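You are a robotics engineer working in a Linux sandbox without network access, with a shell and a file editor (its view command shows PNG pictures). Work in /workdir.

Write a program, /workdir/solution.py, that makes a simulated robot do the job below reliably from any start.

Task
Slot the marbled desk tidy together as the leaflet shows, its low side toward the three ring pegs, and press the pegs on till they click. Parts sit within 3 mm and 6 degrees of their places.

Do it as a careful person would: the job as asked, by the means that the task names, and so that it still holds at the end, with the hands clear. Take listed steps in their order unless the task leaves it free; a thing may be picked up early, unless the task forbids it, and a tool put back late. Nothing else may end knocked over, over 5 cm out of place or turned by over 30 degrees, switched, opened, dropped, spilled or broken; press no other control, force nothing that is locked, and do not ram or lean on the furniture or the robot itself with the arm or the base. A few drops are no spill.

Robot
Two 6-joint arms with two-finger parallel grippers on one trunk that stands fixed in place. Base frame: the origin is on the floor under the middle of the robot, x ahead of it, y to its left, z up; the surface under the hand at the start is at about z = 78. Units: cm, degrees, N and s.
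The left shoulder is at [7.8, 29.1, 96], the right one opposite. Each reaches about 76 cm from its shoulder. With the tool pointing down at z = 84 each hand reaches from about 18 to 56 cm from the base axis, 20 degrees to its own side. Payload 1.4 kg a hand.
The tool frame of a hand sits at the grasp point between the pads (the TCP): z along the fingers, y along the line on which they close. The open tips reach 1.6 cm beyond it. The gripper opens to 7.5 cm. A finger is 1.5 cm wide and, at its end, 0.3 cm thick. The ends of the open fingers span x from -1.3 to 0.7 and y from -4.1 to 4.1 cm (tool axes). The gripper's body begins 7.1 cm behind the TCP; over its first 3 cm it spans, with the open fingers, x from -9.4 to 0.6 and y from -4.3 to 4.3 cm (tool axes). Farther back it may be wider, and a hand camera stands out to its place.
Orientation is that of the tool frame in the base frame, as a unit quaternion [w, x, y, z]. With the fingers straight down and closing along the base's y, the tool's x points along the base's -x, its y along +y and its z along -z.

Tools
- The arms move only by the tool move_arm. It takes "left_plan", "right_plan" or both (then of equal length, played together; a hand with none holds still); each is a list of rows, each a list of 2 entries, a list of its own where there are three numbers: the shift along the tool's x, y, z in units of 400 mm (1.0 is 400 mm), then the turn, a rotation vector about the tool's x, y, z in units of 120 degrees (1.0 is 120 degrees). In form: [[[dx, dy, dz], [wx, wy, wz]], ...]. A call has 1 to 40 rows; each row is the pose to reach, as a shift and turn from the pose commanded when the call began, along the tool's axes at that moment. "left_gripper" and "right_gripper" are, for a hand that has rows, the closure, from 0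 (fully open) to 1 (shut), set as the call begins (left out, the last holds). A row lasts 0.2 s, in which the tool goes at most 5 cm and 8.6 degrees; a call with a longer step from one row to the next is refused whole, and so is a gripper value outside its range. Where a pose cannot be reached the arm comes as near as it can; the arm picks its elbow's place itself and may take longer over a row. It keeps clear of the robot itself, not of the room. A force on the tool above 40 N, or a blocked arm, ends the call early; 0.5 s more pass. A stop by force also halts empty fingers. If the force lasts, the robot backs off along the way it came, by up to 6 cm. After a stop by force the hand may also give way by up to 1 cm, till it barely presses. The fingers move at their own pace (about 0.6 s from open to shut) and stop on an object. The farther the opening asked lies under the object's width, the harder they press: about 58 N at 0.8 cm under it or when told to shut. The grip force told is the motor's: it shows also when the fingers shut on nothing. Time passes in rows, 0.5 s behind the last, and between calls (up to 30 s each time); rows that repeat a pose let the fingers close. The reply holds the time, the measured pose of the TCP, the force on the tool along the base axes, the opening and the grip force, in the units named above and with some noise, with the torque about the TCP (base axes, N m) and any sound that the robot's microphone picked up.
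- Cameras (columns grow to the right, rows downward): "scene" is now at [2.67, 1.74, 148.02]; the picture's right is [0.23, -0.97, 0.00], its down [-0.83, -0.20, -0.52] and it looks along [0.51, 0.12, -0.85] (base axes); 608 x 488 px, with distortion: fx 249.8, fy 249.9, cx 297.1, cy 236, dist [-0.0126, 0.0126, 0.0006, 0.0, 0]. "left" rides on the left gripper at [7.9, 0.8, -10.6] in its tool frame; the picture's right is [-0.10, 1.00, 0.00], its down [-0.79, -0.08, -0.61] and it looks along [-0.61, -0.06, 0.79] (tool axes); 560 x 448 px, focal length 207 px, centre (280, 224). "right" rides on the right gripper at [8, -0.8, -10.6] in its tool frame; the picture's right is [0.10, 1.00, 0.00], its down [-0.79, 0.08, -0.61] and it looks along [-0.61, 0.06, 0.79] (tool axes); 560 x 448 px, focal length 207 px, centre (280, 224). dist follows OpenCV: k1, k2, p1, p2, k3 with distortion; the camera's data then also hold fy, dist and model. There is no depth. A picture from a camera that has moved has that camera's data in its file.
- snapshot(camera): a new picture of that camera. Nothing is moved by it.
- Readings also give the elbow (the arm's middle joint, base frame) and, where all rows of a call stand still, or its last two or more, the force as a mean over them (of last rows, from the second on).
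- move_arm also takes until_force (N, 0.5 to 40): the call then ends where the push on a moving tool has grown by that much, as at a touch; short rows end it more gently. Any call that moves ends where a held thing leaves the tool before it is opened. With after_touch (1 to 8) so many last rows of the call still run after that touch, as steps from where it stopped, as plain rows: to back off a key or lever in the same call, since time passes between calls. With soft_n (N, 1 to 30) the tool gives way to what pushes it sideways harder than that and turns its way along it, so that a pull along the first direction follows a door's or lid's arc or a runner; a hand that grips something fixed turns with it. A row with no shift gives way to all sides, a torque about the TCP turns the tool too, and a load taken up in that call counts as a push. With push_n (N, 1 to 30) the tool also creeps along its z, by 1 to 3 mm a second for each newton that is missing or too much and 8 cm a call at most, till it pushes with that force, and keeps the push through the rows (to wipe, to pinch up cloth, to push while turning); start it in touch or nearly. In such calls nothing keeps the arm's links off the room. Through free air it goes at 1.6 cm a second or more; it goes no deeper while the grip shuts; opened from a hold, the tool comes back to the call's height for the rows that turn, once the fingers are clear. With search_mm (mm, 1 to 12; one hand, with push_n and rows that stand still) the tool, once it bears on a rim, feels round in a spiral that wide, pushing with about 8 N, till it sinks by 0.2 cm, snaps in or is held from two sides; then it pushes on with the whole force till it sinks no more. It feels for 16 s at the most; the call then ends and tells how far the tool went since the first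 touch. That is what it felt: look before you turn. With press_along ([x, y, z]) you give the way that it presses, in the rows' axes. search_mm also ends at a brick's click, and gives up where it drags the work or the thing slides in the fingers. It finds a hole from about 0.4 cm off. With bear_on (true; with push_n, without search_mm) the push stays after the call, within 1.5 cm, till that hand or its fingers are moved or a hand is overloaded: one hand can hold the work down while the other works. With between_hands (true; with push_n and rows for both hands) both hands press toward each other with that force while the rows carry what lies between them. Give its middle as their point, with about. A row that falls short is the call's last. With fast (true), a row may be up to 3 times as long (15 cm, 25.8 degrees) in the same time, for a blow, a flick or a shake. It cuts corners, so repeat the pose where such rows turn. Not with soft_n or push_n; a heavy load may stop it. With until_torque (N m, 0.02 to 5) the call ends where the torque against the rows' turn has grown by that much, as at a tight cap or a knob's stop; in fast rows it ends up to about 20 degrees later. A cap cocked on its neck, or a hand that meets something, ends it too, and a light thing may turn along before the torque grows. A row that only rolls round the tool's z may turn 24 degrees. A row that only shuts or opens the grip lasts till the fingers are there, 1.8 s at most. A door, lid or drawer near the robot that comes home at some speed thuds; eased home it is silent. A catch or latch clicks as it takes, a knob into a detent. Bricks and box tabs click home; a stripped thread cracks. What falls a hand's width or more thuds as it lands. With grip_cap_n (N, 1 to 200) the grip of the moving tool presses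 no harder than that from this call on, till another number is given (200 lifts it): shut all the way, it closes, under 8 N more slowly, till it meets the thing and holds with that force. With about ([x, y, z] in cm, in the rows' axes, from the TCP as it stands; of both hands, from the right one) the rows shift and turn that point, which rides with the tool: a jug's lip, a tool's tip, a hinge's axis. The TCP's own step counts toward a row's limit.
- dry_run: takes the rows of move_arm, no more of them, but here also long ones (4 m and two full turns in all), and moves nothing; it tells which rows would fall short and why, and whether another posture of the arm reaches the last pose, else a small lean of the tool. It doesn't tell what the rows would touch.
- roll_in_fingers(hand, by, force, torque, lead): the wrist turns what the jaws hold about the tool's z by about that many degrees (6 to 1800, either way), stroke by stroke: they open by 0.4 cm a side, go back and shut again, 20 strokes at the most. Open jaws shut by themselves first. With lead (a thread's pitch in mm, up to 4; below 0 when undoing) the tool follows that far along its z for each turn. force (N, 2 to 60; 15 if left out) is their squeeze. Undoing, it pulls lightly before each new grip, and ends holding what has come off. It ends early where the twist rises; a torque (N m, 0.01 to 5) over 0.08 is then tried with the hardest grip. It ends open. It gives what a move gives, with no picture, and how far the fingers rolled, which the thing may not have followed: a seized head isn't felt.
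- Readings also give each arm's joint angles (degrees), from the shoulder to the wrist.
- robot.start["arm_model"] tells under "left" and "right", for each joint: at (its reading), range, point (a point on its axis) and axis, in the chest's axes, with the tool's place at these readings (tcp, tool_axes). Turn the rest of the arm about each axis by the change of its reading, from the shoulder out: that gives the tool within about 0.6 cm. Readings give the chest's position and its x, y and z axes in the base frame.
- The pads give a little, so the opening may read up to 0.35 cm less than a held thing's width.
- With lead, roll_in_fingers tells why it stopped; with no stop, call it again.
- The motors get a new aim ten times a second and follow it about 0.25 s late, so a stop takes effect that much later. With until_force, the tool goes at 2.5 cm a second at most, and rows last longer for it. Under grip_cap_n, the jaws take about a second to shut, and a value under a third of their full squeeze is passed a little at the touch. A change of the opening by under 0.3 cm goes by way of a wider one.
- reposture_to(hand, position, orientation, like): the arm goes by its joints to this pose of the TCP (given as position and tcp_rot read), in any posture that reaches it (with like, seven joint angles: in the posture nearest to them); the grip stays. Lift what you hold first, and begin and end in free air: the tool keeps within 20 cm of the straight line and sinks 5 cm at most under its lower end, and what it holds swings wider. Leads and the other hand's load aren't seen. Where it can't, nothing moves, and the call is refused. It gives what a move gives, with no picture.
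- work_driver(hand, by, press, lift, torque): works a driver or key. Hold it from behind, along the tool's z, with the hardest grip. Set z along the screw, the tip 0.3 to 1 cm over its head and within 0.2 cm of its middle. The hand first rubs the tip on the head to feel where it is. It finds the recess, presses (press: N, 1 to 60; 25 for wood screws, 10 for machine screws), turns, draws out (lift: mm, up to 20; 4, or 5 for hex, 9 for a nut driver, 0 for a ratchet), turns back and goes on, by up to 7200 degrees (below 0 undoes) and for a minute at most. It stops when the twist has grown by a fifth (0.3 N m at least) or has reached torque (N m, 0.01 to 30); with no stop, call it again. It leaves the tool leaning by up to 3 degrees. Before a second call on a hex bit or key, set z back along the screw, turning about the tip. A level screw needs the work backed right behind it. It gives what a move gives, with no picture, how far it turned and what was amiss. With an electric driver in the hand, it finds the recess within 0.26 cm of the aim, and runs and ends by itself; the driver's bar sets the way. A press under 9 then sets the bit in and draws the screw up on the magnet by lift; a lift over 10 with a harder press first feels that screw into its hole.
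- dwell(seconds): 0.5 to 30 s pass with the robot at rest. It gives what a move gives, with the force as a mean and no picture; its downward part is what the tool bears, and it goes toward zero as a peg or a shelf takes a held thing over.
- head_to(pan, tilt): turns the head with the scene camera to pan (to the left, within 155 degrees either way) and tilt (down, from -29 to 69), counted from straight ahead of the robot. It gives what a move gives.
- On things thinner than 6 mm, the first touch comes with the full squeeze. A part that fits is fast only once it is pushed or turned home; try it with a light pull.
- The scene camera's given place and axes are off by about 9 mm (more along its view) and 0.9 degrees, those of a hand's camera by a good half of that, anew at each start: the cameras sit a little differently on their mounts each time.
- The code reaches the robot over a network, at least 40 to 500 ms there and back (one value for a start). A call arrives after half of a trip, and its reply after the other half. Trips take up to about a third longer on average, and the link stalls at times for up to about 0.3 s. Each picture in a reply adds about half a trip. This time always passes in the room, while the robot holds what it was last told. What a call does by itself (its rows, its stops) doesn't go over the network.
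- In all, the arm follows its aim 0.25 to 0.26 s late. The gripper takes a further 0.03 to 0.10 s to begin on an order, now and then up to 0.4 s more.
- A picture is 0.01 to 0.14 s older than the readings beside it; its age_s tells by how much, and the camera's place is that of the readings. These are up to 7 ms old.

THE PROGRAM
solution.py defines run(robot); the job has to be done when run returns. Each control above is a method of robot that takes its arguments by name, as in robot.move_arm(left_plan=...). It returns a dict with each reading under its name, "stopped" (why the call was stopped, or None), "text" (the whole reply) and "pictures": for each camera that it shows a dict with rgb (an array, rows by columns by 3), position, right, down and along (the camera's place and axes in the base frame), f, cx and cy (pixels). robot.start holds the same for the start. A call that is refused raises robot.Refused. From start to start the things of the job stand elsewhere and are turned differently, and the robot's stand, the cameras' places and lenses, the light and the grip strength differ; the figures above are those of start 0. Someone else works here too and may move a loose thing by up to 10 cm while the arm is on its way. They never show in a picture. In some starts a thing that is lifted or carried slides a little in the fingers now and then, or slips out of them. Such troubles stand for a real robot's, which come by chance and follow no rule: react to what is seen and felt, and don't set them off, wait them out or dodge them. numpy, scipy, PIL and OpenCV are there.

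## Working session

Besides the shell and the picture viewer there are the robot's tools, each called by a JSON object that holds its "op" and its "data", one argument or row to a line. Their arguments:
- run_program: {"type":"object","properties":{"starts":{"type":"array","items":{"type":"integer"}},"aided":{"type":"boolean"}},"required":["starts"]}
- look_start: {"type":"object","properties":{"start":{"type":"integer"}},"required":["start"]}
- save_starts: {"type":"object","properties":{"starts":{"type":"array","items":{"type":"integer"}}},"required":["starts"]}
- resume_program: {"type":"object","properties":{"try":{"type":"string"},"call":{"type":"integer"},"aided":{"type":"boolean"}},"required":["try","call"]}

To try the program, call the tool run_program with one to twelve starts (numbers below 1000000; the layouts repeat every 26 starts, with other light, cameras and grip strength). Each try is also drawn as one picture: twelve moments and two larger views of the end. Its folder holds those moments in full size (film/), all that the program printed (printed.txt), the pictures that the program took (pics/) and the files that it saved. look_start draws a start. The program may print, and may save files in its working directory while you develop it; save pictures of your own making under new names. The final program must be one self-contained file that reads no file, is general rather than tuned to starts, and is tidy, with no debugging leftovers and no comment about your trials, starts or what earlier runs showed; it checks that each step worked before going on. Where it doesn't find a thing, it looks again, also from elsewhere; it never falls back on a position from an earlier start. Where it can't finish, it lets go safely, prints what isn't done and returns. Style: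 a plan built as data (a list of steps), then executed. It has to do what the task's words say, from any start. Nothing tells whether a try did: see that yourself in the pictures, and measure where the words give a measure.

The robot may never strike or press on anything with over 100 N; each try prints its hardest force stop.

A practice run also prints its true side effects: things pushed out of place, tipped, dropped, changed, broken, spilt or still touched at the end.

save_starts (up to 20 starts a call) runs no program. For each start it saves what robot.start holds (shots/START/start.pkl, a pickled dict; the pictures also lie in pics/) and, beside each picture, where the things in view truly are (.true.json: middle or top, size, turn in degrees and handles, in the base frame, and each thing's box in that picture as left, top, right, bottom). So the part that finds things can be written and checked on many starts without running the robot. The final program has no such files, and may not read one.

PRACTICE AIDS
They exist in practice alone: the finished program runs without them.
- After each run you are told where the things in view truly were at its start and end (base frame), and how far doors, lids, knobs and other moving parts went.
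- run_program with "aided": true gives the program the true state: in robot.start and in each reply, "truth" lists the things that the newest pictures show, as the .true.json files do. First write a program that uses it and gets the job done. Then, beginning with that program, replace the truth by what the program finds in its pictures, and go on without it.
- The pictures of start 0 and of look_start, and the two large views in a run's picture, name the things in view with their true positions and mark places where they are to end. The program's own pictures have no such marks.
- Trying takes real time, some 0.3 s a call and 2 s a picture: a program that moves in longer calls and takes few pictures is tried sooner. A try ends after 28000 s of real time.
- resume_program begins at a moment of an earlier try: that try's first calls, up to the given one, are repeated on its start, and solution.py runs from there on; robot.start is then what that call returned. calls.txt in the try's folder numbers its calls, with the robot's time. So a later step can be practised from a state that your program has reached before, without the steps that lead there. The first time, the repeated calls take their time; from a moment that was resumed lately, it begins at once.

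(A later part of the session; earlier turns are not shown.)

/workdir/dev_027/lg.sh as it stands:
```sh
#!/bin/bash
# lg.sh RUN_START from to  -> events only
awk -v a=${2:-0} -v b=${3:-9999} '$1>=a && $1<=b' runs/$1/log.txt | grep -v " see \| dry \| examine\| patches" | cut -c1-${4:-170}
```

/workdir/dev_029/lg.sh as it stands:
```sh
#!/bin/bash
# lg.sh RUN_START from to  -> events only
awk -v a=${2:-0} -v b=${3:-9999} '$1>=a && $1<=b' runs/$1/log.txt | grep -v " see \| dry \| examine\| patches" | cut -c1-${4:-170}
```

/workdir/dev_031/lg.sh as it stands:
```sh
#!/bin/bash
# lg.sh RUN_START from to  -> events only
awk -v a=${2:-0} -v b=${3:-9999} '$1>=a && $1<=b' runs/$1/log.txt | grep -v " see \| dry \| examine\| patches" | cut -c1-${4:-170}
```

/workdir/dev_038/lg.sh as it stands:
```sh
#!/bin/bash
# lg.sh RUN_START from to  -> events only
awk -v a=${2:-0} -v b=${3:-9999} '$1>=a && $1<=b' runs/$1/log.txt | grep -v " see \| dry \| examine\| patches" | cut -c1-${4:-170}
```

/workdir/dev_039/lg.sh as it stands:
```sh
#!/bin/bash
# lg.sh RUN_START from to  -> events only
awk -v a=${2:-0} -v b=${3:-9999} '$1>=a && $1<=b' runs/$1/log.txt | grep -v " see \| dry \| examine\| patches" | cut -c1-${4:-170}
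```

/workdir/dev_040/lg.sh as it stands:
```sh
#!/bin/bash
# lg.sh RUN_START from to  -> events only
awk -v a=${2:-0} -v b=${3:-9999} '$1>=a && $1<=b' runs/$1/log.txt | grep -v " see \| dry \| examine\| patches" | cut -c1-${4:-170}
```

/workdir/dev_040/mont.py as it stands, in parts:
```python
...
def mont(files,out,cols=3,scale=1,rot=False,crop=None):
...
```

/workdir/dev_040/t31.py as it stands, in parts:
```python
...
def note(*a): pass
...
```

```bash
cd /workdir; python3 - <<'E'
import json,glob,os
def load(run):
    calls=[(int(l.split()[0]),float(l.split()[1]),l.split()[3]) for l in open(f'runs/{run}/calls.txt') if l.strip()]
    pics=[f for f in sorted(glob.glob(f'runs/{run}/pics/*.json')) if not os.path.basename(f).startswith('000')]
    it=iter(pics); return [(n,t,k,next(it) if k=='snapshot' else None) for n,t,k in calls]
a=load('041_start225'); b=load('042_start225')
print([n for n,t,k,f in a if k=='dry_run']); print([n for n,t,k,f in b if k=='dry_run'])
for n,t,k,f in a:
    if f and (n>484): print(n,t,os.path.basename(f)[:-5],[round(x,1) for x in json.load(open(f))['position']],end=' | ')
E
```

```text
[35, 67, 97, 131, 166, 223, 256, 257, 259, 314, 358, 389, 433, 464, 505, 506, 507, 536, 572, 573, 574, 604, 643]
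[35, 70, 101, 133, 166, 209, 242, 243, 245, 304, 352, 382, 427, 461, 503, 504, 505, 535, 576, 577, 578, 608, 648]
486 771.5 536_left [47.2, 25.4, 89.1] | 491 778.4 541_left [45.1, 28.2, 97.3] | 492 779.6 542_right [34.0, -6.4, 101.2] | 495 790.0 545_scene [4.1, -1.7, 149.8] | 498 794.4 548_right [26.3, -25.5, 94.9] | 502 801.8 552_right [27.5, -37.9, 94.4] | 509 811.4 559_right [22.9, -32.1, 98.8] | 511 813.6 561_right [26.3, -31.9, 91.1] | 513 815.2 563_right [26.2, -32.1, 89.0] | 515 817.1 565_right [26.3, -32.1, 87.1] | 520 824.8 570_right [30.9, -18.9, 98.9] | 522 827.2 572_right [33.6, -17.1, 90.4] | 529 838.6 580_right [30.1, -11.5, 94.8] | 533 846.0 584_right [37.5, -21.9, 95.5] | 538 855.8 589_left [31.3, 3.2, 97.2] | 540 858.0 591_left [34.9, -0.8, 90.2] | 542 859.5 593_left [34.9, -1.0, 88.3] | 544 861.3 595_left [34.8, -0.9, 86.2] | 549 869.9 600_left [40.1, 31.3, 97.0] | 551 872.1 602_left [41.0, 30.2, 90.8] | 553 873.8 604_left [41.9, 29.2, 87.8] | 556 877.5 608_left [41.9, 28.9, 86.6] | 559 883.2 611_left [40.9, 30.5, 89.8] | 562 889.8 614_scene [4.1, -1.7, 149.8] | 565 895.7 617_right [46.8, -19.9, 95.8] | 569 903.2 621_right [50.3, -31.8, 95.4] | 576 915.3 628_right [44.9, -26.7, 98.8] | 578 917.4 630_right [48.1, -26.1, 92.0] | 580 919.0 632_right [48.1, -26.0, 90.3] | 582 920.8 634_right [48.2, -25.8, 87.8] | 588 929.9 640_right [30.5, -18.6, 99.0] | 590 932.2 642_right [33.4, -16.8, 90.5] | 597 943.5 650_right [30.2, -11.5, 94.7] | 601 950.8 654_right [37.5, -21.5, 95.4] | 606 960.6 659_left [31.4, 3.3, 97.2] | 608 962.8 661_left [34.9, -1.0, 90.2] | 610 964.3 663_left [34.9, -0.9, 88.4] | 612 966.0 665_left [34.9, -0.9, 86.2] | 618 975.4 671_left [36.7, 28.6, 96.8] | 620 977.7 673_left [37.7, 27.6, 90.7] | 622 979.5 675_left [38.4, 26.2, 87.7] | 627 985.1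 680_left [38.3, 26.1, 86.7] | 633 997.3 687_scene [4.1, -1.7, 149.8] | 636 1001.8 690_right [24.6, -20.4, 94.8] | 640 1009.7 694_right [28.9, -32.1, 94.4] | 645 1019.9 699_left [28.8, -7.5, 97.3] | 647 1022.1 701_left [31.2, -12.2, 89.3] | 649 1023.8 703_left [31.1, -11.9, 87.5] | 651 1025.4 705_left [31.3, -12.1, 85.7] | 658 1036.7 712_left [33.4, 25.9, 96.8] | 660 1039.5 714_left [34.0, 24.8, 90.6] | 662 1041.4 716_left [34.8, 23.4, 87.8] | 668 1048.3 722_left [34.8, 23.3, 86.7] | 672 1055.1 727_left [33.8, 25.0, 89.5] | 
```

```bash
cd /workdir; sed -n '553,562p;620,637p;660,674p' runs/041_start225/calls.txt | tr '\n' ';'; echo; dev/lg.sh 042_start225 615 640 220; grep -h -B2 -A3 "passed its limit" runs/03[5-9]_*/log.txt runs/040_*/log.txt 2>/dev/null | cut -c1-200 | head -70
```

```text
553 873.8 s snapshot;554 875.1 s move_arm;555 877.3 s move_arm;556 877.5 s snapshot;557 881.2 s move_arm;558 882.9 s move_arm;559 883.2 s snapshot;560 885.7 s move_arm;561 889.6 s move_arm;562 889.8 s snapshot;620 977.7 s snapshot;621 979.2 s move_arm;622 979.5 s snapshot;623 980.9 s move_arm;624 981.8 s move_arm;625 982.8 s move_arm;626 984.9 s move_arm;627 985.1 s snapshot;628 988.3 s move_arm;629 989.3 s move_arm;630 991.5 s move_arm;631 993.0 s move_arm;632 997.1 s move_arm;633 997.3 s snapshot;634 1000.2 s move_arm;635 1001.5 s move_arm;636 1001.8 s snapshot;637 1004.6 s move_arm;660 1039.5 s snapshot;661 1041.1 s move_arm;662 1041.4 s snapshot;663 1042.9 s move_arm;664 1043.8 s move_arm;665 1044.8 s move_arm;666 1045.8 s move_arm;667 1048.1 s move_arm;668 1048.3 s snapshot;669 1051.8 s move_arm;670 1053.2 s move_arm;671 1054.9 s move_arm;672 1055.1 s snapshot;673 1057.6 s move_arm;674 1061.5 s move_arm;
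619  991 gripped 1.66 57.4 [-2.   1.6  0.7]
629 1005 hover [0.14 0.04 0.89 0.04 0.06 0.24]
631 1007 touch [ 0.2   0.01  0.01 -0.09  0.   -0.49] [-1.2  1.6  7.8]
632 1010    REPLY None ['heard: snap']
632 1010 pressed 10 [-3.6  1.8 11.4]
635 1013 ===== 10 fit_peg [2, -25]
354  532    REPLY None ['heard: snap']
354  532 pressed 10 [-10.5  -0.8  19. ]
355  532    REPLY stopped in row 1 (left hand): the force on the tool passed its limit at 40 N (the readings are from after the stop); the commanded pose is now the measured one ['stopped in row 1 (le
355  532 TROUBLE the left arm was stopped (stopped in row 1 (left hand): the force on the tool passed its limit at 40 N (the readings are from after the stop); the commanded pose is now the measured o
357  536 ===== 9 fit_peg [1, -25]
359  539 see scene rack 0.99 83 [ 0.64 -0.21 -0.82 -0.01  0.29  0.16]
359  539 patches orange [array([ 29.22, -14.86])]
```

View /workdir/runs/041_start225/pics/680_left.png

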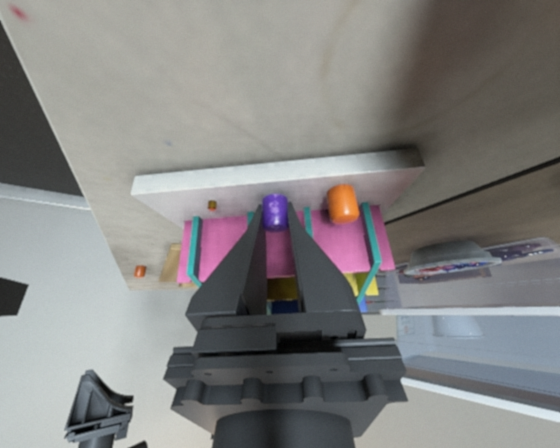

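```bash
cd /workdir; cmp solution.py final_041.py && echo same; grep -c "note(\|DBG\|pickle\|open(" solution.py; ls -d runs/*_start{263,264,267,269,270,271,272,273,278,280,281,282} 2>/dev/null
```

```text
same
0
```

{"op": "run_program", "data": {
  "starts": [263,264,267,269,270,271,272,273,278,280,281,282]
}}

```text
start 263: the program ran to its end; ended at 774 s after 534 calls; force stops 0; side effects: none; picture: runs/043_start263/film.png
truly, at the start (base frame, cm): tidy base middle [47.0, 23.4, 79.2], turned -107.0 degrees; long panel middle [38.5, -5.9, 81.7], turned 0.0 degrees; long panel middle [38.5, -14.7, 82.5], turned 0.0 degrees; long panel middle [38.5, 2.9, 83.2], turned 0.0 degrees; cross panel middle [38.5, 7.3, 83.1], turned 0.0 degrees; cross panel middle [38.5, -1.5, 83.1], turned 0.0 degrees; cross panel middle [38.5, -10.3, 83.1], turned 180.0 degrees; cross panel middle [38.5, -19.1, 83.1], turned 0.0 degrees; ring peg middle [27.2, -18.5, 79.1], turned -140.0 degrees; ring peg middle [49.8, -18.9, 79.1], turned -49.0 degrees; ring peg middle [26.9, -25.1, 79.1], turned 147.0 degrees; panel board middle [38.5, -8.5, 79.4], turned -90.0 degrees; baking paper middle [63.0, -19.1, 78.2], its own corners [[50.7, -2.6, 78.5], [50.7, -35.6, 78.0], [75.2, -35.7, 78.2], [75.2, -2.7, 78.6]], 100% lying open; heart charm middle [60.1, 6.1, 78.5], turned -90.0 degrees; rose charm middle [61.5, 11.5, 78.5], turned -90.0 degrees; baking paper middle [65.9, -19.3, 78.2], its own corners [[51.6, -4.6, 78.3], [55.9, -37.3, 78.1], [80.2, -34.1, 78.2], [75.9, -1.4, 78.6]], 100% lying open
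truly, at the end (base frame, cm): tidy base middle [41.0, 24.3, 79.1], turned -127.0 degrees; long panel middle [38.7, 26.1, 81.7], turned 53.0 degrees; long panel middle [42.1, 23.6, 82.5], turned 53.0 degrees; long panel middle [45.4, 21.0, 83.2], turned 53.0 degrees; cross panel middle [43.4, 25.3, 83.8], turned -37.0 degrees; cross panel middle [38.1, 18.3, 83.8], turned -37.0 degrees; cross panel middle [40.8, 21.8, 83.8], turned -37.0 degrees; cross panel middle [46.1, 28.8, 83.8], turned -37.0 degrees; ring peg middle [33.5, 24.4, 80.7], turned -136.0 degrees; ring peg middle [36.2, 28.0, 80.7], turned -26.0 degrees; ring peg middle [38.8, 31.5, 80.7], turned 177.0 degrees; dial middle [52.5, -61.0, 82.8], turned to 0.0 degrees (shut 0.0, open 355.0); panel board middle [38.5, -8.5, 79.4], turned -90.0 degrees; kitchen timer middle [52.5, -61.0, 79.7], turned -90.0 degrees; bottle top middle [55.2, 39.9, 79.1], turned -67.0 degrees; steel beaker middle [64.5, -43.2, 81.5], turned -90.0 degrees
truly, parts that move: dial turns from 0 (shut) to 355 (open) degrees: 0 at the start, 0 to 0 on the way, 0 at the end; kitchen scale tare button slides from 0 (shut) to 2 (open) mm: -0 at the start, -0 to -0 on the way, -0 at the end
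The desk tidy is built.

start 264: the program ran to its end; ended at 675 s after 451 calls; force stops 0; side effects: none; picture: runs/043_start264/film.png
truly, at the start (base frame, cm): tidy base middle [45.6, 28.1, 79.2], turned -166.0 degrees; long panel middle [34.6, -2.2, 81.7], turned 1.0 degrees; long panel middle [34.7, -11.0, 82.5], turned 1.0 degrees; long panel middle [34.5, 6.6, 83.2], turned 1.0 degrees; cross panel middle [34.4, 11.0, 83.1], turned 1.0 degrees; cross panel middle [34.5, 2.2, 83.1], turned 1.0 degrees; cross panel middle [34.6, -6.6, 83.1], turned -179.0 degrees; cross panel middle [34.7, -15.4, 83.1], turned 1.0 degrees; ring peg middle [27.1, -20.8, 80.0], turned -91.0 degrees; ring peg middle [31.3, -19.5, 80.0], turned 98.0 degrees; ring peg middle [49.4, 4.8, 79.1], turned -18.0 degrees; panel board middle [34.6, -4.8, 79.4], turned -89.0 degrees; dial middle [52.5, -56.0, 82.8], turned to 0.0 degrees (shut 0.0, open 355.0); kitchen timer middle [52.5, -56.0, 79.7], turned -90.0 degrees; heart charm middle [60.1, 11.1, 78.5], turned -90.0 degrees; rose charm middle [61.5, 16.5, 78.5], turned -90.0 degrees
truly, at the end (base frame, cm): tidy base middle [41.2, 28.2, 79.1], turned -121.0 degrees; long panel middle [38.7, 29.8, 81.7], turned 59.0 degrees; long panel middle [42.3, 27.6, 82.5], turned 59.0 degrees; long panel middle [45.9, 25.5, 83.2], turned 59.0 degrees; cross panel middle [43.5, 29.5, 83.8], turned -31.0 degrees; cross panel middle [38.9, 22.0, 83.8], turned -31.0 degrees; cross panel middle [41.2, 25.7, 83.8], turned -31.0 degrees; cross panel middle [45.7, 33.3, 83.8], turned -31.0 degrees; ring peg middle [33.7, 27.6, 80.7], turned -28.0 degrees; ring peg middle [36.0, 31.3, 80.7], turned 130.0 degrees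; ring peg middle [38.3, 35.1, 80.7], turned -18.0 degrees; dial middle [52.5, -56.0, 82.8], turned to 0.0 degrees (shut 0.0, open 355.0); kitchen timer middle [52.5, -56.0, 79.7], turned -90.0 degrees; panel board middle [34.6, -4.8, 79.4], turned -89.0 degrees; bottle top middle [55.2, 44.9, 79.1], turned -67.0 degrees; steel beaker middle [64.5, -38.2, 81.5], turned -90.0 degrees
truly, parts that move: dial turns from 0 (shut) to 355 (open) degrees: 0 at the start, 0 to 0 on the way, 0 at the end
  the orange peg is not where it was
The desk tidy is built.

start 267: the program ran to its end; ended at 992 s after 655 calls; force stops 0; side effects: none; picture: runs/043_start267/film.png
truly, at the start (base frame, cm): tidy base middle [47.2, 21.4, 79.1], turned 153.0 degrees; long panel middle [48.5, -10.9, 81.7], turned 0.0 degrees; long panel middle [48.5, -19.7, 82.5], turned 0.0 degrees; long panel middle [48.5, -2.1, 83.2], turned 0.0 degrees; cross panel middle [48.5, 2.3, 83.1], turned 0.0 degrees; cross panel middle [48.5, -6.5, 83.1], turned 0.0 degrees; cross panel middle [48.5, -15.3, 83.1], turned 180.0 degrees; cross panel middle [48.5, -24.1, 83.1], turned 0.0 degrees; ring peg middle [35.8, -12.0, 79.1], turned 9.0 degrees; ring peg middle [37.5, -21.4, 79.1], turned -164.0 degrees; ring peg middle [37.4, -28.7, 79.1], turned 104.0 degrees; panel board middle [48.5, -13.5, 79.4], turned -90.0 degrees
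truly, at the end (base frame, cm): tidy base middle [47.6, 19.4, 79.1], turned -131.0 degrees; long panel middle [45.3, 21.3, 81.7], turned 49.0 degrees; long panel middle [48.5, 18.6, 82.5], turned 49.0 degrees; long panel middle [51.7, 15.8, 83.2], turned 49.0 degrees; cross panel middle [50.0, 20.2, 83.8], turned -41.0 degrees; cross panel middle [44.2, 13.6, 83.8], turned -41.0 degrees; cross panel middle [47.1, 16.9, 83.8], turned -41.0 degrees; cross panel middle [52.9, 23.5, 83.8], turned -41.0 degrees; ring peg middle [40.1, 20.1, 80.7], turned 23.0 degrees; ring peg middle [43.0, 23.4, 80.7], turned -142.0 degrees; ring peg middle [45.9, 26.7, 80.7], turned 141.0 degrees; panel board middle [48.5, -13.4, 79.4], turned -90.0 degrees
  the teal panel does not sit in its slots
The desk tidy is built.

start 269: the program ran to its end; ended at 804 s after 573 calls; force stops 0; side effects: none; picture: runs/043_start269/film.png
truly, at the start (base frame, cm): tidy base middle [46.0, 29.2, 79.1], turned 103.0 degrees; long panel middle [46.2, -9.0, 81.7], turned -4.0 degrees; long panel middle [45.6, -17.8, 82.5], turned -4.0 degrees; long panel middle [46.8, -0.2, 83.2], turned -4.0 degrees; cross panel middle [47.1, 4.2, 83.1], turned -4.0 degrees; cross panel middle [46.5, -4.6, 83.1], turned -4.0 degrees; cross panel middle [45.9, -13.4, 83.1], turned 176.0 degrees; cross panel middle [45.3, -22.2, 83.1], turned -4.0 degrees; ring peg middle [59.9, -18.9, 79.1], turned 78.0 degrees; ring peg middle [59.4, -14.5, 79.1], turned 91.0 degrees; ring peg middle [37.2, -14.8, 80.0], turned 173.0 degrees; panel board middle [46.0, -11.6, 79.4], turned -94.0 degrees; dial middle [62.5, -61.0, 82.8], turned to 0.0 degrees (shut 0.0, open 355.0); kitchen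 timer middle [62.5, -61.0, 79.7], turned -90.0 degrees
truly, at the end (base frame, cm): tidy base middle [47.5, 21.2, 79.1], turned -132.0 degrees; long panel middle [45.4, 23.2, 81.7], turned 48.0 degrees; long panel middle [48.5, 20.4, 82.5], turned 48.0 degrees; long panel middle [51.6, 17.6, 83.2], turned 48.0 degrees; cross panel middle [50.0, 22.0, 83.8], turned -42.0 degrees; cross panel middle [44.1, 15.5, 83.8], turned -42.0 degrees; cross panel middle [47.0, 18.7, 83.8], turned -42.0 degrees; cross panel middle [52.9, 25.3, 83.8], turned -42.0 degrees; ring peg middle [45.9, 28.6, 80.7], turned 85.0 degrees; ring peg middle [43.0, 25.3, 80.7], turned 90.0 degrees; ring peg middle [40.1, 22.0, 80.7], turned -172.0 degrees; panel board middle [46.0, -11.6, 79.4], turned -94.0 degrees; dial middle [62.5, -61.0, 82.8], turned to 0.0 degrees (shut 0.0, open 355.0); kitchen timer middle [62.5, -61.0, 79.7], turned -90.0 degrees
truly, parts that move: dial turns from 0 (shut) to 355 (open) degrees: 0 at the start, 0 to 0 on the way, 0 at the end
The desk tidy is built.

start 270: the program ran to its end; ended at 763 s after 511 calls; force stops 0; side effects: none; picture: runs/043_start270/film.png
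truly, at the start (base frame, cm): tidy base middle [43.1, 32.4, 79.1], turned 5.0 degrees; long panel middle [43.5, 4.1, 81.7], turned 0.0 degrees; long panel middle [43.5, -4.7, 82.5], turned 0.0 degrees; long panel middle [43.5, 12.9, 83.2], turned 0.0 degrees; cross panel middle [43.5, 17.3, 83.1], turned 0.0 degrees; cross panel middle [43.5, 8.5, 83.1], turned 0.0 degrees; cross panel middle [43.5, -0.3, 83.1], turned 180.0 degrees; cross panel middle [43.5, -9.1, 83.1], turned 0.0 degrees; ring peg middle [31.7, -4.5, 79.1], turned 110.0 degrees; ring peg middle [54.4, -13.8, 79.1], turned -168.0 degrees; ring peg middle [32.2, 10.3, 79.1], turned -97.0 degrees; panel board middle [43.5, 1.5, 79.4], turned -90.0 degrees; dial middle [57.5, -51.0, 82.8], turned to 0.0 degrees (shut 0.0, open 355.0); kitchen timer middle [57.5, -51.0, 79.7], turned -90.0 degrees; kitchen scale tare button middle [63.9, -52.0, 79.9], slid to -0.0 (shut 0.0, open 0.2); heart charm middle [65.1, 16.1, 78.5], turned -90.0 degrees
truly, at the end (base frame, cm): tidy base middle [42.7, 34.4, 79.1], turned -113.0 degrees; long panel middle [39.9, 35.6, 81.7], turned 68.0 degrees; long panel middle [43.8, 34.0, 82.5], turned 68.0 degrees; long panel middle [47.7, 32.4, 83.2], turned 68.0 degrees; cross panel middle [44.7, 36.0, 83.8], turned -23.0 degrees; cross panel middle [41.3, 27.9, 83.8], turned -23.0 degrees; cross panel middle [43.0, 31.9, 83.8], turned -23.0 degrees; cross panel middle [46.3, 40.1, 83.8], turned -22.0 degrees; ring peg middle [35.4, 32.7, 80.7], turned 137.0 degrees; ring peg middle [37.1, 36.8, 80.8], turned -75.0 degrees; ring peg middle [38.8, 40.8, 80.8], turned -83.0 degrees; dial middle [57.5, -51.0, 82.8], turned to 0.0 degrees (shut 0.0, open 355.0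); kitchen timer middle [57.5, -51.0, 79.7], turned -90.0 degrees; panel board middle [43.5, 1.5, 79.4], turned -90.0 degrees; kitchen scale tare button middle [63.9, -52.0, 79.9], slid to -0.0 (shut 0.0, open 0.2); bottle top middle [60.2, 49.9, 79.1], turned -67.0 degrees
truly, parts that move: dial turns from 0 (shut) to 355 (open) degrees: 0 at the start, 0 to 0 on the way, 0 at the end; kitchen scale tare button slides from 0 (shut) to 2 (open) mm: -0 at the start, -0 to -0 on the way, -0 at the end
  the yellow panel is not seen between the fingers
  the yellow panel is not seen between the fingers
  the yellow panel is not seen between the fingers
  the yellow panel is not seen between the fingers
The desk tidy is built.

start 271: the program ran to its end; ended at 674 s after 442 calls; force stops 0; side effects: none; picture: runs/043_start271/film.png
truly, at the start (base frame, cm): tidy base middle [39.4, 38.4, 79.1], turned 98.0 degrees; long panel middle [44.7, 5.3, 81.7], turned 1.0 degrees; long panel middle [44.9, -3.5, 82.5], turned 1.0 degrees; long panel middle [44.4, 14.0, 83.2], turned 1.0 degrees; cross panel middle [44.3, 18.4, 83.1], turned 1.0 degrees; cross panel middle [44.5, 9.7, 83.1], turned 1.0 degrees; cross panel middle [44.8, 0.9, 83.1], turned -179.0 degrees; cross panel middle [45.0, -7.9, 83.1], turned 1.0 degrees; ring peg middle [37.4, -14.6, 80.0], turned 2.0 degrees; ring peg middle [32.6, 16.3, 79.1], turned 90.0 degrees; ring peg middle [50.8, -13.4, 80.0], turned 19.0 degrees; panel board middle [44.7, 2.7, 79.4], turned -89.0 degrees; dial middle [57.5, -51.0, 82.8], turned to 0.0 degrees (shut 0.0, open 355.0); kitchen timer middle [57.5, -51.0, 79.7], turned -90.0 degrees; kitchen scale tare button middle [63.9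, -52.0, 79.9], slid to -0.0 (shut 0.0, open 0.2); heart charm middle [65.1, 16.1, 78.5], turned -90.0 degrees
truly, at the end (base frame, cm): tidy base middle [42.9, 35.5, 79.1], turned -110.0 degrees; long panel middle [40.0, 36.5, 81.7], turned 70.0 degrees; long panel middle [44.0, 35.1, 82.5], turned 70.0 degrees; long panel middle [47.9, 33.6, 83.2], turned 70.0 degrees; cross panel middle [44.8, 37.2, 83.8], turned -20.0 degrees; cross panel middle [41.7, 28.9, 83.8], turned -20.0 degrees; cross panel middle [43.2, 33.0, 83.8], turned -20.0 degrees; cross panel middle [46.2, 41.2, 83.8], turned -20.0 degrees; ring peg middle [38.6, 41.7, 80.7], turned 40.0 degrees; ring peg middle [37.1, 37.6, 80.7], turned 96.0 degrees; ring peg middle [35.6, 33.5, 80.7], turned 45.0 degrees; dial middle [57.5, -51.0, 82.8], turned to 0.0 degrees (shut 0.0, open 355.0); kitchen timer middle [57.5, -51.0, 79.7], turned -90.0 degrees; panel board middle [44.7, 2.6, 79.4], turned -89.0 degrees; bottle top middle [60.2, 49.9, 79.1], turned -67.0 degrees; kitchen scale tare button middle [63.9, -52.0, 79.9], slid to -0.0 (shut 0.0, open 0.2)
truly, parts that move: dial turns from 0 (shut) to 355 (open) degrees: 0 at the start, 0 to 0 on the way, 0 at the end; kitchen scale tare button slides from 0 (shut) to 2 (open) mm: -0 at the start, -0 to -0 on the way, -0 at the end
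The desk tidy is built.

start 272: the program ran to its end; ended at 898 s after 603 calls; force stops 0; side effects: none; picture: runs/043_start272/film.png
truly, at the start (base frame, cm): tidy base middle [47.5, 26.2, 79.1], turned 148.0 degrees; long panel middle [48.1, -6.8, 81.7], turned -2.0 degrees; long panel middle [47.8, -15.6, 82.5], turned -2.0 degrees; long panel middle [48.3, 1.9, 83.2], turned -2.0 degrees; cross panel middle [48.4, 6.3, 83.1], turned -2.0 degrees; cross panel middle [48.2, -2.5, 83.1], turned -2.0 degrees; cross panel middle [47.9, -11.2, 83.1], turned 178.0 degrees; cross panel middle [47.7, -20.0, 83.1], turned -2.0 degrees; ring peg middle [60.0, -22.0, 79.1], turned 127.0 degrees; ring peg middle [59.6, -14.0, 79.1], turned -104.0 degrees; ring peg middle [52.9, -25.7, 80.0], turned 72.0 degrees; panel board middle [48.0, -9.4, 79.4], turned -92.0 degrees; dial middle [62.5, -61.0, 82.8], turned to 0.0 degrees (shut 0.0, open 355.0); kitchen timer middle [62.5, -61.0, 79.7], turned -90.0 degrees
truly, at the end (base frame, cm): tidy base middle [48.2, 23.5, 79.1], turned -127.0 degrees; long panel middle [45.9, 25.3, 81.7], turned 53.0 degrees; long panel middle [49.2, 22.7, 82.5], turned 53.0 degrees; long panel middle [52.6, 20.2, 83.2], turned 53.0 degrees; cross panel middle [50.6, 24.5, 83.8], turned -37.0 degrees; cross panel middle [45.2, 17.5, 83.8], turned -37.0 degrees; cross panel middle [47.9, 21.0, 83.8], turned -37.0 degrees; cross panel middle [53.2, 28.0, 83.8], turned -37.0 degrees; ring peg middle [46.0, 30.7, 80.7], turned 135.0 degrees; ring peg middle [43.4, 27.2, 80.7], turned -75.0 degrees; ring peg middle [40.7, 23.7, 80.7], turned 59.0 degrees; panel board middle [48.1, -9.5, 79.4], turned -92.0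 degrees; dial middle [62.5, -61.0, 82.8], turned to 0.0 degrees (shut 0.0, open 355.0); kitchen timer middle [62.5, -61.0, 79.7], turned -90.0 degrees
truly, parts that move: dial turns from 0 (shut) to 355 (open) degrees: 0 at the start, 0 to 0 on the way, 0 at the end
The desk tidy is built.

start 273: the program ran to its end; ended at 797 s after 555 calls; force stops 0; side effects: none; picture: runs/043_start273/film.png
truly, at the start (base frame, cm): tidy base middle [42.2, 31.3, 79.1], turned 73.0 degrees; long panel middle [40.7, -8.8, 81.7], turned 2.0 degrees; long panel middle [41.0, -17.5, 82.5], turned 2.0 degrees; long panel middle [40.4, 0.0, 83.2], turned 2.0 degrees; cross panel middle [40.2, 4.4, 83.1], turned 2.0 degrees; cross panel middle [40.5, -4.4, 83.1], turned 2.0 degrees; cross panel middle [40.9, -13.1, 83.1], turned -178.0 degrees; cross panel middle [41.2, -21.9, 83.1], turned 2.0 degrees; ring peg middle [36.3, -24.8, 80.0], turned -10.0 degrees; ring peg middle [50.6, -20.9, 80.0], turned 59.0 degrees; ring peg middle [45.3, 11.4, 79.1], turned -174.0 degrees; panel board middle [40.8, -11.3, 79.4], turned -88.0 degrees; dial middle [57.5, -61.0, 82.8], turned to 0.0 degrees (shut 0.0, open 355.0); kitchen timer middle [57.5, -61.0, 79.7], turned -90.0 degrees; heart charm middle [65.1, 6.1, 78.5], turned -90.0 degrees; rose charm middle [66.5, 11.5, 78.5], turned -90.0 degrees
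truly, at the end (base frame, cm): tidy base middle [41.8, 21.5, 79.1], turned -132.0 degrees; long panel middle [39.5, 23.5, 81.7], turned 48.0 degrees; long panel middle [42.7, 20.6, 82.5], turned 48.0 degrees; long panel middle [45.8, 17.9, 83.2], turned 48.0 degrees; cross panel middle [44.2, 22.3, 83.8], turned -42.0 degrees; cross panel middle [38.3, 15.8, 83.8], turned -42.0 degrees; cross panel middle [41.3, 19.0, 83.8], turned -42.0 degrees; cross panel middle [47.1, 25.6, 83.8], turned -42.0 degrees; ring peg middle [40.1, 28.9, 80.7], turned -65.0 degrees; ring peg middle [37.2, 25.6, 80.8], turned 52.0 degrees; ring peg middle [34.3, 22.3, 80.7], turned 72.0 degrees; panel board middle [40.8, -11.4, 79.4], turned -88.0 degrees; dial middle [57.5, -61.0, 82.8], turned to 0.0 degrees (shut 0.0, open 355.0); kitchen timer middle [57.5, -61.0, 79.7], turned -90.0 degrees; bottle top middle [60.2, 39.9, 79.1], turned -67.0 degrees; rose charm middle [66.5, 11.5, 78.5], turned -90.0 degrees
truly, parts that move: dial turns from 0 (shut) to 355 (open) degrees: 0 at the start, 0 to 0 on the way, 0 at the end
The desk tidy is built.

start 278: the program ran to its end; ended at 686 s after 475 calls; force stops 0; side effects: none; picture: runs/043_start278/film.png
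truly, at the start (base frame, cm): tidy base middle [43.2, 31.1, 79.1], turned -70.0 degrees; long panel middle [40.5, 2.2, 81.7], turned 1.0 degrees; long panel middle [40.6, -6.6, 82.5], turned 1.0 degrees; long panel middle [40.4, 11.0, 83.2], turned 1.0 degrees; cross panel middle [40.3, 15.4, 83.1], turned 1.0 degrees; cross panel middle [40.5, 6.6, 83.1], turned 1.0 degrees; cross panel middle [40.6, -2.2, 83.1], turned -179.0 degrees; cross panel middle [40.7, -11.0, 83.1], turned 1.0 degrees; ring peg middle [48.7, -9.7, 80.0], turned 88.0 degrees; ring peg middle [53.4, -14.5, 79.1], turned -60.0 degrees; ring peg middle [48.3, -16.1, 80.0], turned -5.0 degrees; panel board middle [40.6, -0.4, 79.4], turned -89.0 degrees; dial middle [57.5, -56.0, 82.8], turned to 0.0 degrees (shut 0.0, open 355.0); kitchen timer middle [57.5, -56.0, 79.7], turned -90.0 degrees; heart charm middle [65.1, 11.1, 78.5], turned -90.0 degrees; kitchen scale tare button middle [63.9, -57.0, 79.9], slid to -0.0 (shut 0.0, open 0.2)
truly, at the end (base frame, cm): tidy base middle [41.4, 33.2, 79.1], turned -114.0 degrees; long panel middle [38.7, 34.5, 81.7], turned 66.0 degrees; long panel middle [42.5, 32.7, 82.5], turned 66.0 degrees; long panel middle [46.4, 31.1, 83.2], turned 66.0 degrees; cross panel middle [43.5, 34.7, 83.8], turned -24.0 degrees; cross panel middle [39.9, 26.7, 83.8], turned -24.0 degrees; cross panel middle [41.7, 30.7, 83.8], turned -24.0 degrees; cross panel middle [45.2, 38.8, 83.8], turned -24.0 degrees; ring peg middle [37.6, 39.7, 80.7], turned 108.0 degrees; ring peg middle [35.8, 35.7, 80.7], turned 18.0 degrees; ring peg middle [34.1, 31.7, 80.7], turned 18.0 degrees; dial middle [57.5, -56.0, 82.8], turned to 0.0 degrees (shut 0.0, open 355.0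); panel board middle [40.6, -0.3, 79.4], turned -89.0 degrees; kitchen timer middle [57.5, -56.0, 79.7], turned -90.0 degrees; bottle top middle [60.2, 44.9, 79.1], turned -67.0 degrees; bottle top middle [60.2, 48.7, 79.1], turned -90.0 degrees
truly, parts that move: dial turns from 0 (shut) to 355 (open) degrees: 0 at the start, 0 to 0 on the way, 0 at the end; kitchen scale tare button slides from 0 (shut) to 2 (open) mm: -0 at the start, -0 to -0 on the way, -0 at the end
The desk tidy is built.

start 280: the program ran to its end; ended at 792 s after 539 calls; force stops 2, the hardest at 40 N; side effects: none; picture: runs/043_start280/film.png
truly, at the start (base frame, cm): tidy base middle [44.3, 27.7, 79.1], turned -93.0 degrees; long panel middle [45.9, -6.7, 81.7], turned -1.0 degrees; long panel middle [45.7, -15.5, 82.5], turned -1.0 degrees; long panel middle [46.1, 2.1, 83.2], turned -1.0 degrees; cross panel middle [46.2, 6.5, 83.1], turned -1.0 degrees; cross panel middle [46.0, -2.3, 83.1], turned -1.0 degrees; cross panel middle [45.8, -11.1, 83.1], turned 179.0 degrees; cross panel middle [45.6, -19.9, 83.1], turned -1.0 degrees; ring peg middle [59.0, -14.1, 79.1], turned -77.0 degrees; ring peg middle [46.5, -24.7, 80.0], turned -133.0 degrees; ring peg middle [37.4, -20.1, 80.0], turned -141.0 degrees; panel board middle [45.8, -9.3, 79.4], turned -91.0 degrees; dial middle [62.5, -61.0, 82.8], turned to 0.0 degrees (shut 0.0, open 355.0)
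truly, at the end (base frame, cm): tidy base middle [45.7, 23.5, 79.1], turned -127.0 degrees; long panel middle [43.4, 25.4, 81.7], turned 53.0 degrees; long panel middle [46.7, 22.8, 82.5], turned 53.0 degrees; long panel middle [50.1, 20.3, 83.2], turned 53.0 degrees; cross panel middle [48.1, 24.6, 83.8], turned -37.0 degrees; cross panel middle [42.8, 17.5, 83.8], turned -37.0 degrees; cross panel middle [45.4, 21.0, 83.8], turned -38.0 degrees; cross panel middle [50.8, 28.0, 83.8], turned -37.0 degrees; ring peg middle [38.2, 23.7, 80.7], turned -50.0 degrees; ring peg middle [40.9, 27.2, 80.7], turned -124.0 degrees; ring peg middle [43.5, 30.7, 80.7], turned -121.0 degrees; panel board middle [45.9, -9.5, 79.4], turned -91.0 degrees; dial middle [62.5, -61.0, 82.8], turned to 0.0 degrees (shut 0.0, open 355.0); kitchen timer middle [62.5, -61.0, 79.7], turned -90.0 degrees
truly, parts that move: dial turns from 0 (shut) to 355 (open) degrees: 0 at the start, 0 to 0 on the way, 0 at the end
  the left arm was stopped (stopped in row 1 (left hand): the force on the tool passed its limit at 40 N (the readings are from after the stop); the commanded pose is now the measured one)
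  the left arm was stopped (stopped in row 1 (left hand): the force on the tool passed its limit at 40 N (the readings are from after the stop); the commanded pose is now the measured one)
The desk tidy is built.

start 281: the program ran to its end; ended at 754 s after 449 calls; force stops 0; side effects: none; picture: runs/043_start281/film.png
truly, at the start (base frame, cm): tidy base middle [41.4, 33.3, 79.1], turned 27.0 degrees; long panel middle [43.5, -0.9, 81.7], turned 0.0 degrees; long panel middle [43.5, -9.7, 82.5], turned 0.0 degrees; long panel middle [43.5, 7.9, 83.2], turned 0.0 degrees; cross panel middle [43.5, 12.3, 83.1], turned 0.0 degrees; cross panel middle [43.5, 3.5, 83.1], turned 0.0 degrees; cross panel middle [43.5, -5.3, 83.1], turned 180.0 degrees; cross panel middle [43.5, -14.1, 83.1], turned 0.0 degrees; ring peg middle [31.9, 6.7, 79.1], turned 139.0 degrees; ring peg middle [30.9, -20.6, 79.1], turned 57.0 degrees; ring peg middle [29.4, -12.2, 79.1], turned 108.0 degrees; panel board middle [43.5, -3.5, 79.4], turned -90.0 degrees; dial middle [57.5, -56.0, 82.8], turned to 0.0 degrees (shut 0.0, open 355.0); kitchen timer middle [57.5, -56.0, 79.7], turned -90.0 degrees; heart charm middle [65.1, 11.1, 78.5], turned -90.0 degrees; kitchen scale tare button middle [63.9, -57.0, 79.9], slid to -0.0 (shut 0.0, open 0.2)
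truly, at the end (base frame, cm): tidy base middle [43.6, 29.6, 79.1], turned -119.0 degrees; long panel middle [41.0, 31.0, 81.7], turned 61.0 degrees; long panel middle [44.7, 29.0, 82.5], turned 61.0 degrees; long panel middle [48.4, 27.0, 83.2], turned 61.0 degrees; cross panel middle [45.8, 31.0, 83.8], turned -29.0 degrees; cross panel middle [41.6, 23.2, 83.8], turned -29.0 degrees; cross panel middle [43.7, 27.1, 83.8], turned -29.0 degrees; cross panel middle [47.9, 34.8, 83.8], turned -28.0 degrees; ring peg middle [36.1, 28.6, 80.7], turned 155.0 degrees; ring peg middle [38.2, 32.5, 80.7], turned 93.0 degrees; ring peg middle [40.3, 36.4, 80.8], turned 142.0 degrees; dial middle [57.5, -56.0, 82.8], turned to 0.0 degrees (shut 0.0, open 355.0); kitchen timer middle [57.5, -56.0, 79.7], turned -90.0 degrees; panel board middle [43.5, -3.4, 79.4], turned -90.0 degrees; bottle top middle [60.2, 44.9, 79.1], turned -67.0 degrees; bottle top middle [60.2, 48.7, 79.1], turned -90.0 degrees
truly, parts that move: dial turns from 0 (shut) to 355 (open) degrees: 0 at the start, 0 to 0 on the way, 0 at the end; kitchen scale tare button slides from 0 (shut) to 2 (open) mm: -0 at the start, -0 to -0 on the way, -0 at the end
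The desk tidy is built.

start 282: the program ran to its end; ended at 704 s after 444 calls; force stops 0; side effects: none; picture: runs/043_start282/film.png
truly, at the start (base frame, cm): tidy base middle [38.5, 37.5, 79.1], turned -175.0 degrees; long panel middle [38.5, -0.9, 81.7], turned 0.0 degrees; long panel middle [38.5, -9.7, 82.5], turned 0.0 degrees; long panel middle [38.5, 7.9, 83.2], turned 0.0 degrees; cross panel middle [38.5, 12.3, 83.1], turned 0.0 degrees; cross panel middle [38.5, 3.5, 83.1], turned 0.0 degrees; cross panel middle [38.5, -5.3, 83.1], turned 180.0 degrees; cross panel middle [38.5, -14.1, 83.1], turned 0.0 degrees; ring peg middle [25.3, -7.0, 79.1], turned 69.0 degrees; ring peg middle [49.4, -18.9, 79.1], turned -143.0 degrees; ring peg middle [37.0, -17.7, 80.0], turned 25.0 degrees; dial middle [52.5, -56.0, 82.8], turned to 0.0 degrees (shut 0.0, open 355.0); kitchen timer middle [52.5, -56.0, 79.7], turned -90.0 degrees; panel board middle [38.5, -3.5, 79.4], turned -90.0 degrees; bottle top middle [55.2, 44.9, 79.1], turned -67.0 degrees; rose charm middle [61.5, 16.5, 78.5], turned -90.0 degrees
truly, at the end (base frame, cm): tidy base middle [41.2, 29.5, 79.1], turned -120.0 degrees; long panel middle [38.6, 31.0, 81.8], turned 60.0 degrees; long panel middle [42.3, 28.8, 82.5], turned 60.0 degrees; long panel middle [45.9, 26.8, 83.2], turned 60.0 degrees; cross panel middle [43.4, 30.7, 83.8], turned -30.0 degrees; cross panel middle [39.0, 23.1, 83.8], turned -30.0 degrees; cross panel middle [41.2, 26.9, 83.8], turned -30.0 degrees; cross panel middle [45.6, 34.5, 83.8], turned -30.0 degrees; ring peg middle [25.3, -7.0, 79.1], turned 69.0 degrees; ring peg middle [32.9, 5.9, 80.0], turned -77.0 degrees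; ring peg middle [38.1, 36.3, 80.7], turned 52.0 degrees; dial middle [52.5, -56.0, 82.8], turned to 0.0 degrees (shut 0.0, open 355.0); kitchen timer middle [52.5, -56.0, 79.7], turned -90.0 degrees; panel board middle [38.5, -3.5, 79.4], turned -90.0 degrees; steel beaker middle [64.5, -38.2, 81.5], turned -90.0 degrees; rose charm middle [61.5, 16.5, 78.5], turned -90.0 degrees
truly, parts that move: dial turns from 0 (shut) to 355 (open) degrees: 0 at the start, 0 to 0 on the way, 0 at the end; kitchen scale tare button slides from 0 (shut) to 2 (open) mm: -0 at the start, -0 to -0 on the way, -0 at the end
  the purple peg is not where it was
  the purple peg is out of reach
  the purple peg is out of reach
  the purple peg is out of reach
  the purple peg is out of reach
  the purple peg is out of reach
Not done: press on the purple peg; press on the second orange peg
```

```bash
cd /workdir; cat > dev/pl.py <<'E'
import json,glob,os,sys
def load(run):
    calls=[(int(l.split()[0]),float(l.split()[1]),l.split()[3]) for l in open(f'/workdir/runs/{run}/calls.txt') if l.strip()]
    pics=[f for f in sorted(glob.glob(f'/workdir/runs/{run}/pics/*.json')) if not os.path.basename(f).startswith('000')]
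    it=iter(pics); return [(n,t,k,next(it) if k=='snapshot' else None) for n,t,k in calls]
if __name__=='__main__':
    for n,t,k,f in load(sys.argv[1]):
        if int(sys.argv[2])<=n<=int(sys.argv[3]):
            if f: print(n,t,os.path.basename(f)[:-5],[round(x,1) for x in json.load(open(f))['position']],end=' | ')
            elif k=='dry_run': print(n,'dry',end=' | ')
E
python3 dev/pl.py 043_start282 350 444; echo; echo; python3 dev/pl.py 043_start270 45 130; cat dev/mont.py
```

```text
353 534.2 395_right [41.0, -28.0, 95.1] | 356 dry | 357 dry | 358 dry | 360 543.8 402_right [35.4, -23.1, 99.1] | 362 545.7 404_right [38.8, -22.1, 91.3] | 364 547.0 406_right [38.8, -22.0, 89.3] | 366 548.5 408_right [38.8, -22.1, 87.2] | 371 556.8 414_right [30.0, -6.3, 99.4] | 373 559.3 416_right [30.6, -2.9, 90.8] | 380 571.2 423_right [20.6, 2.1, 95.0] | 384 578.3 427_right [31.7, -4.1, 96.1] | 387 dry | 389 588.8 433_left [18.0, 20.3, 97.3] | 391 590.7 435_left [21.9, 16.9, 90.2] | 395 597.2 439_scene [2.0, 1.7, 147.4] | 398 602.7 442_left [29.5, 17.8, 95.9] | 402 609.5 446_left [20.8, 8.7, 95.9] | 405 615.4 449_scene [2.0, 1.7, 147.4] | 408 624.0 452_right [22.2, 0.4, 95.9] | 412 630.9 456_right [32.4, -6.7, 96.2] | 415 638.8 459_scene [2.0, 1.7, 147.4] | 418 646.1 462_left [29.5, 17.7, 95.9] | 422 653.1 466_left [20.7, 8.7, 96.0] | 425 658.9 469_scene [2.0, 1.7, 147.4] | 428 667.2 472_right [22.1, 0.4, 95.9] | 432 674.3 476_right [32.5, -6.6, 96.1] | 435 682.3 479_scene [2.0, 1.7, 147.4] | 438 690.6 482_left [29.4, 17.8, 95.8] | 442 697.9 486_left [20.9, 8.7, 96.2] | 

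46 70.7 055_left [30.8, 13.9, 96.2] | 48 72.5 057_left [32.2, 14.1, 92.9] | 51 75.1 061_left [32.4, 14.0, 92.9] | 56 89.2 068_left [31.2, 38.5, 105.9] | 57 89.6 069_right [25.6, 6.8, 101.1] | 58 dry | 60 92.6 072_left [31.4, 38.3, 95.3] | 61 93.3 073_right [25.6, 6.8, 101.1] | 67 99.1 080_left [31.7, 38.3, 94.2] | 69 103.5 083_left [31.3, 38.4, 92.8] | 74 109.1 089_left [30.2, 39.4, 98.2] | 75 110.3 090_right [25.6, 6.8, 101.1] | 78 122.5 094_left [29.0, -3.8, 98.6] | 80 124.2 097_left [30.7, -3.7, 94.7] | 82 126.1 099_left [32.3, -3.6, 91.5] | 87 130.7 104_left [32.4, -3.7, 91.8] | 92 146.9 112_left [33.7, 41.9, 104.8] | 93 147.8 113_right [28.1, 10.6, 101.7] | 94 dry | 96 150.5 116_left [33.7, 41.9, 101.9] | 97 151.2 117_right [28.1, 10.6, 101.7] | 100 154.1 120_left [34.0, 41.5, 104.7] | 101 154.9 121_right [28.1, 10.6, 101.7] | 102 dry | 104 157.2 125_left [34.0, 41.5, 102.1] | 105 157.8 126_right [28.1, 10.6, 101.7] | 108 160.6 129_left [33.9, 41.5, 104.6] | 109 161.2 130_right [28.1, 10.6, 101.7] | 110 dry | 112 163.5 134_left [33.9, 41.5, 102.2] | 113 164.2 135_right [28.1, 10.6, 101.7] | 116 167.0 138_left [34.0, 41.6, 104.7] | 117 167.6 139_right [28.1, 10.6, 101.7] | 118 dry | 120 169.9 142_left [33.9, 41.6, 102.3] | 121 170.5 143_right [28.1, 10.6, 101.7] | 124 173.4 147_left [34.0, 41.6, 104.8] | 125 174.1 148_right [28.1, 10.6, 101.7] | 126 dry | 128 176.7 151_left [34.8, 40.8, 96.0] | 129 177.8 152_right [28.1, 10.6, 101.7] | import sys,glob
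from PIL import Image
import numpy as np
def mont(files,out,cols=3,scale=1,rot=False,crop=None):
    ims=[Image.open(f).convert('RGB') for f in files]
    if crop: ims=[i.crop(crop) for i in ims]
    if rot: ims=[i.rotate(180) for i in ims]
    ims=[i.resize((int(i.width*scale),int(i.height*scale)),Image.BICUBIC) for i in ims]
    w=max(i.width for i in ims);h=max(i.height for i in ims)
    M=Image.new('RGB',(w*min(cols,len(ims)),h*((len(ims)+cols-1)//cols)))
    for k,i in enumerate(ims): M.paste(i,((k%cols)*w,(k//cols)*h))
    M.save(out)
if __name__=='__main__':
    f=[x for x in sorted(glob.glob(sys.argv[1]+'/pics/*.png')) if '/000_' not in x]
    kw=eval('dict('+(sys.argv[3] if len(sys.argv)>3 else '')+')')
    f=eval('f['+(sys.argv[2] if len(sys.argv)>2 else ':')+']'); print([x.split('/')[-1] for x in f])
    mont(f,'pics/a.png',**kw)
```

```bash
cd /workdir; python3 - <<'E'
import sys; sys.path.insert(0,'dev')
from mont import mont
p='runs/043_start282/pics/'
mont([p+x+'.png' for x in ('416_right','423_right','427_right','433_left','435_left','442_left')],'pics/a.png',cols=3,scale=1.3,crop=(130,60,430,320))
p='runs/043_start270/pics/'
mont([p+x+'.png' for x in ('113_right','117_right','148_right','152_right')],'pics/b.png',cols=2,scale=1.0)
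E
```

```text
(no output)
```

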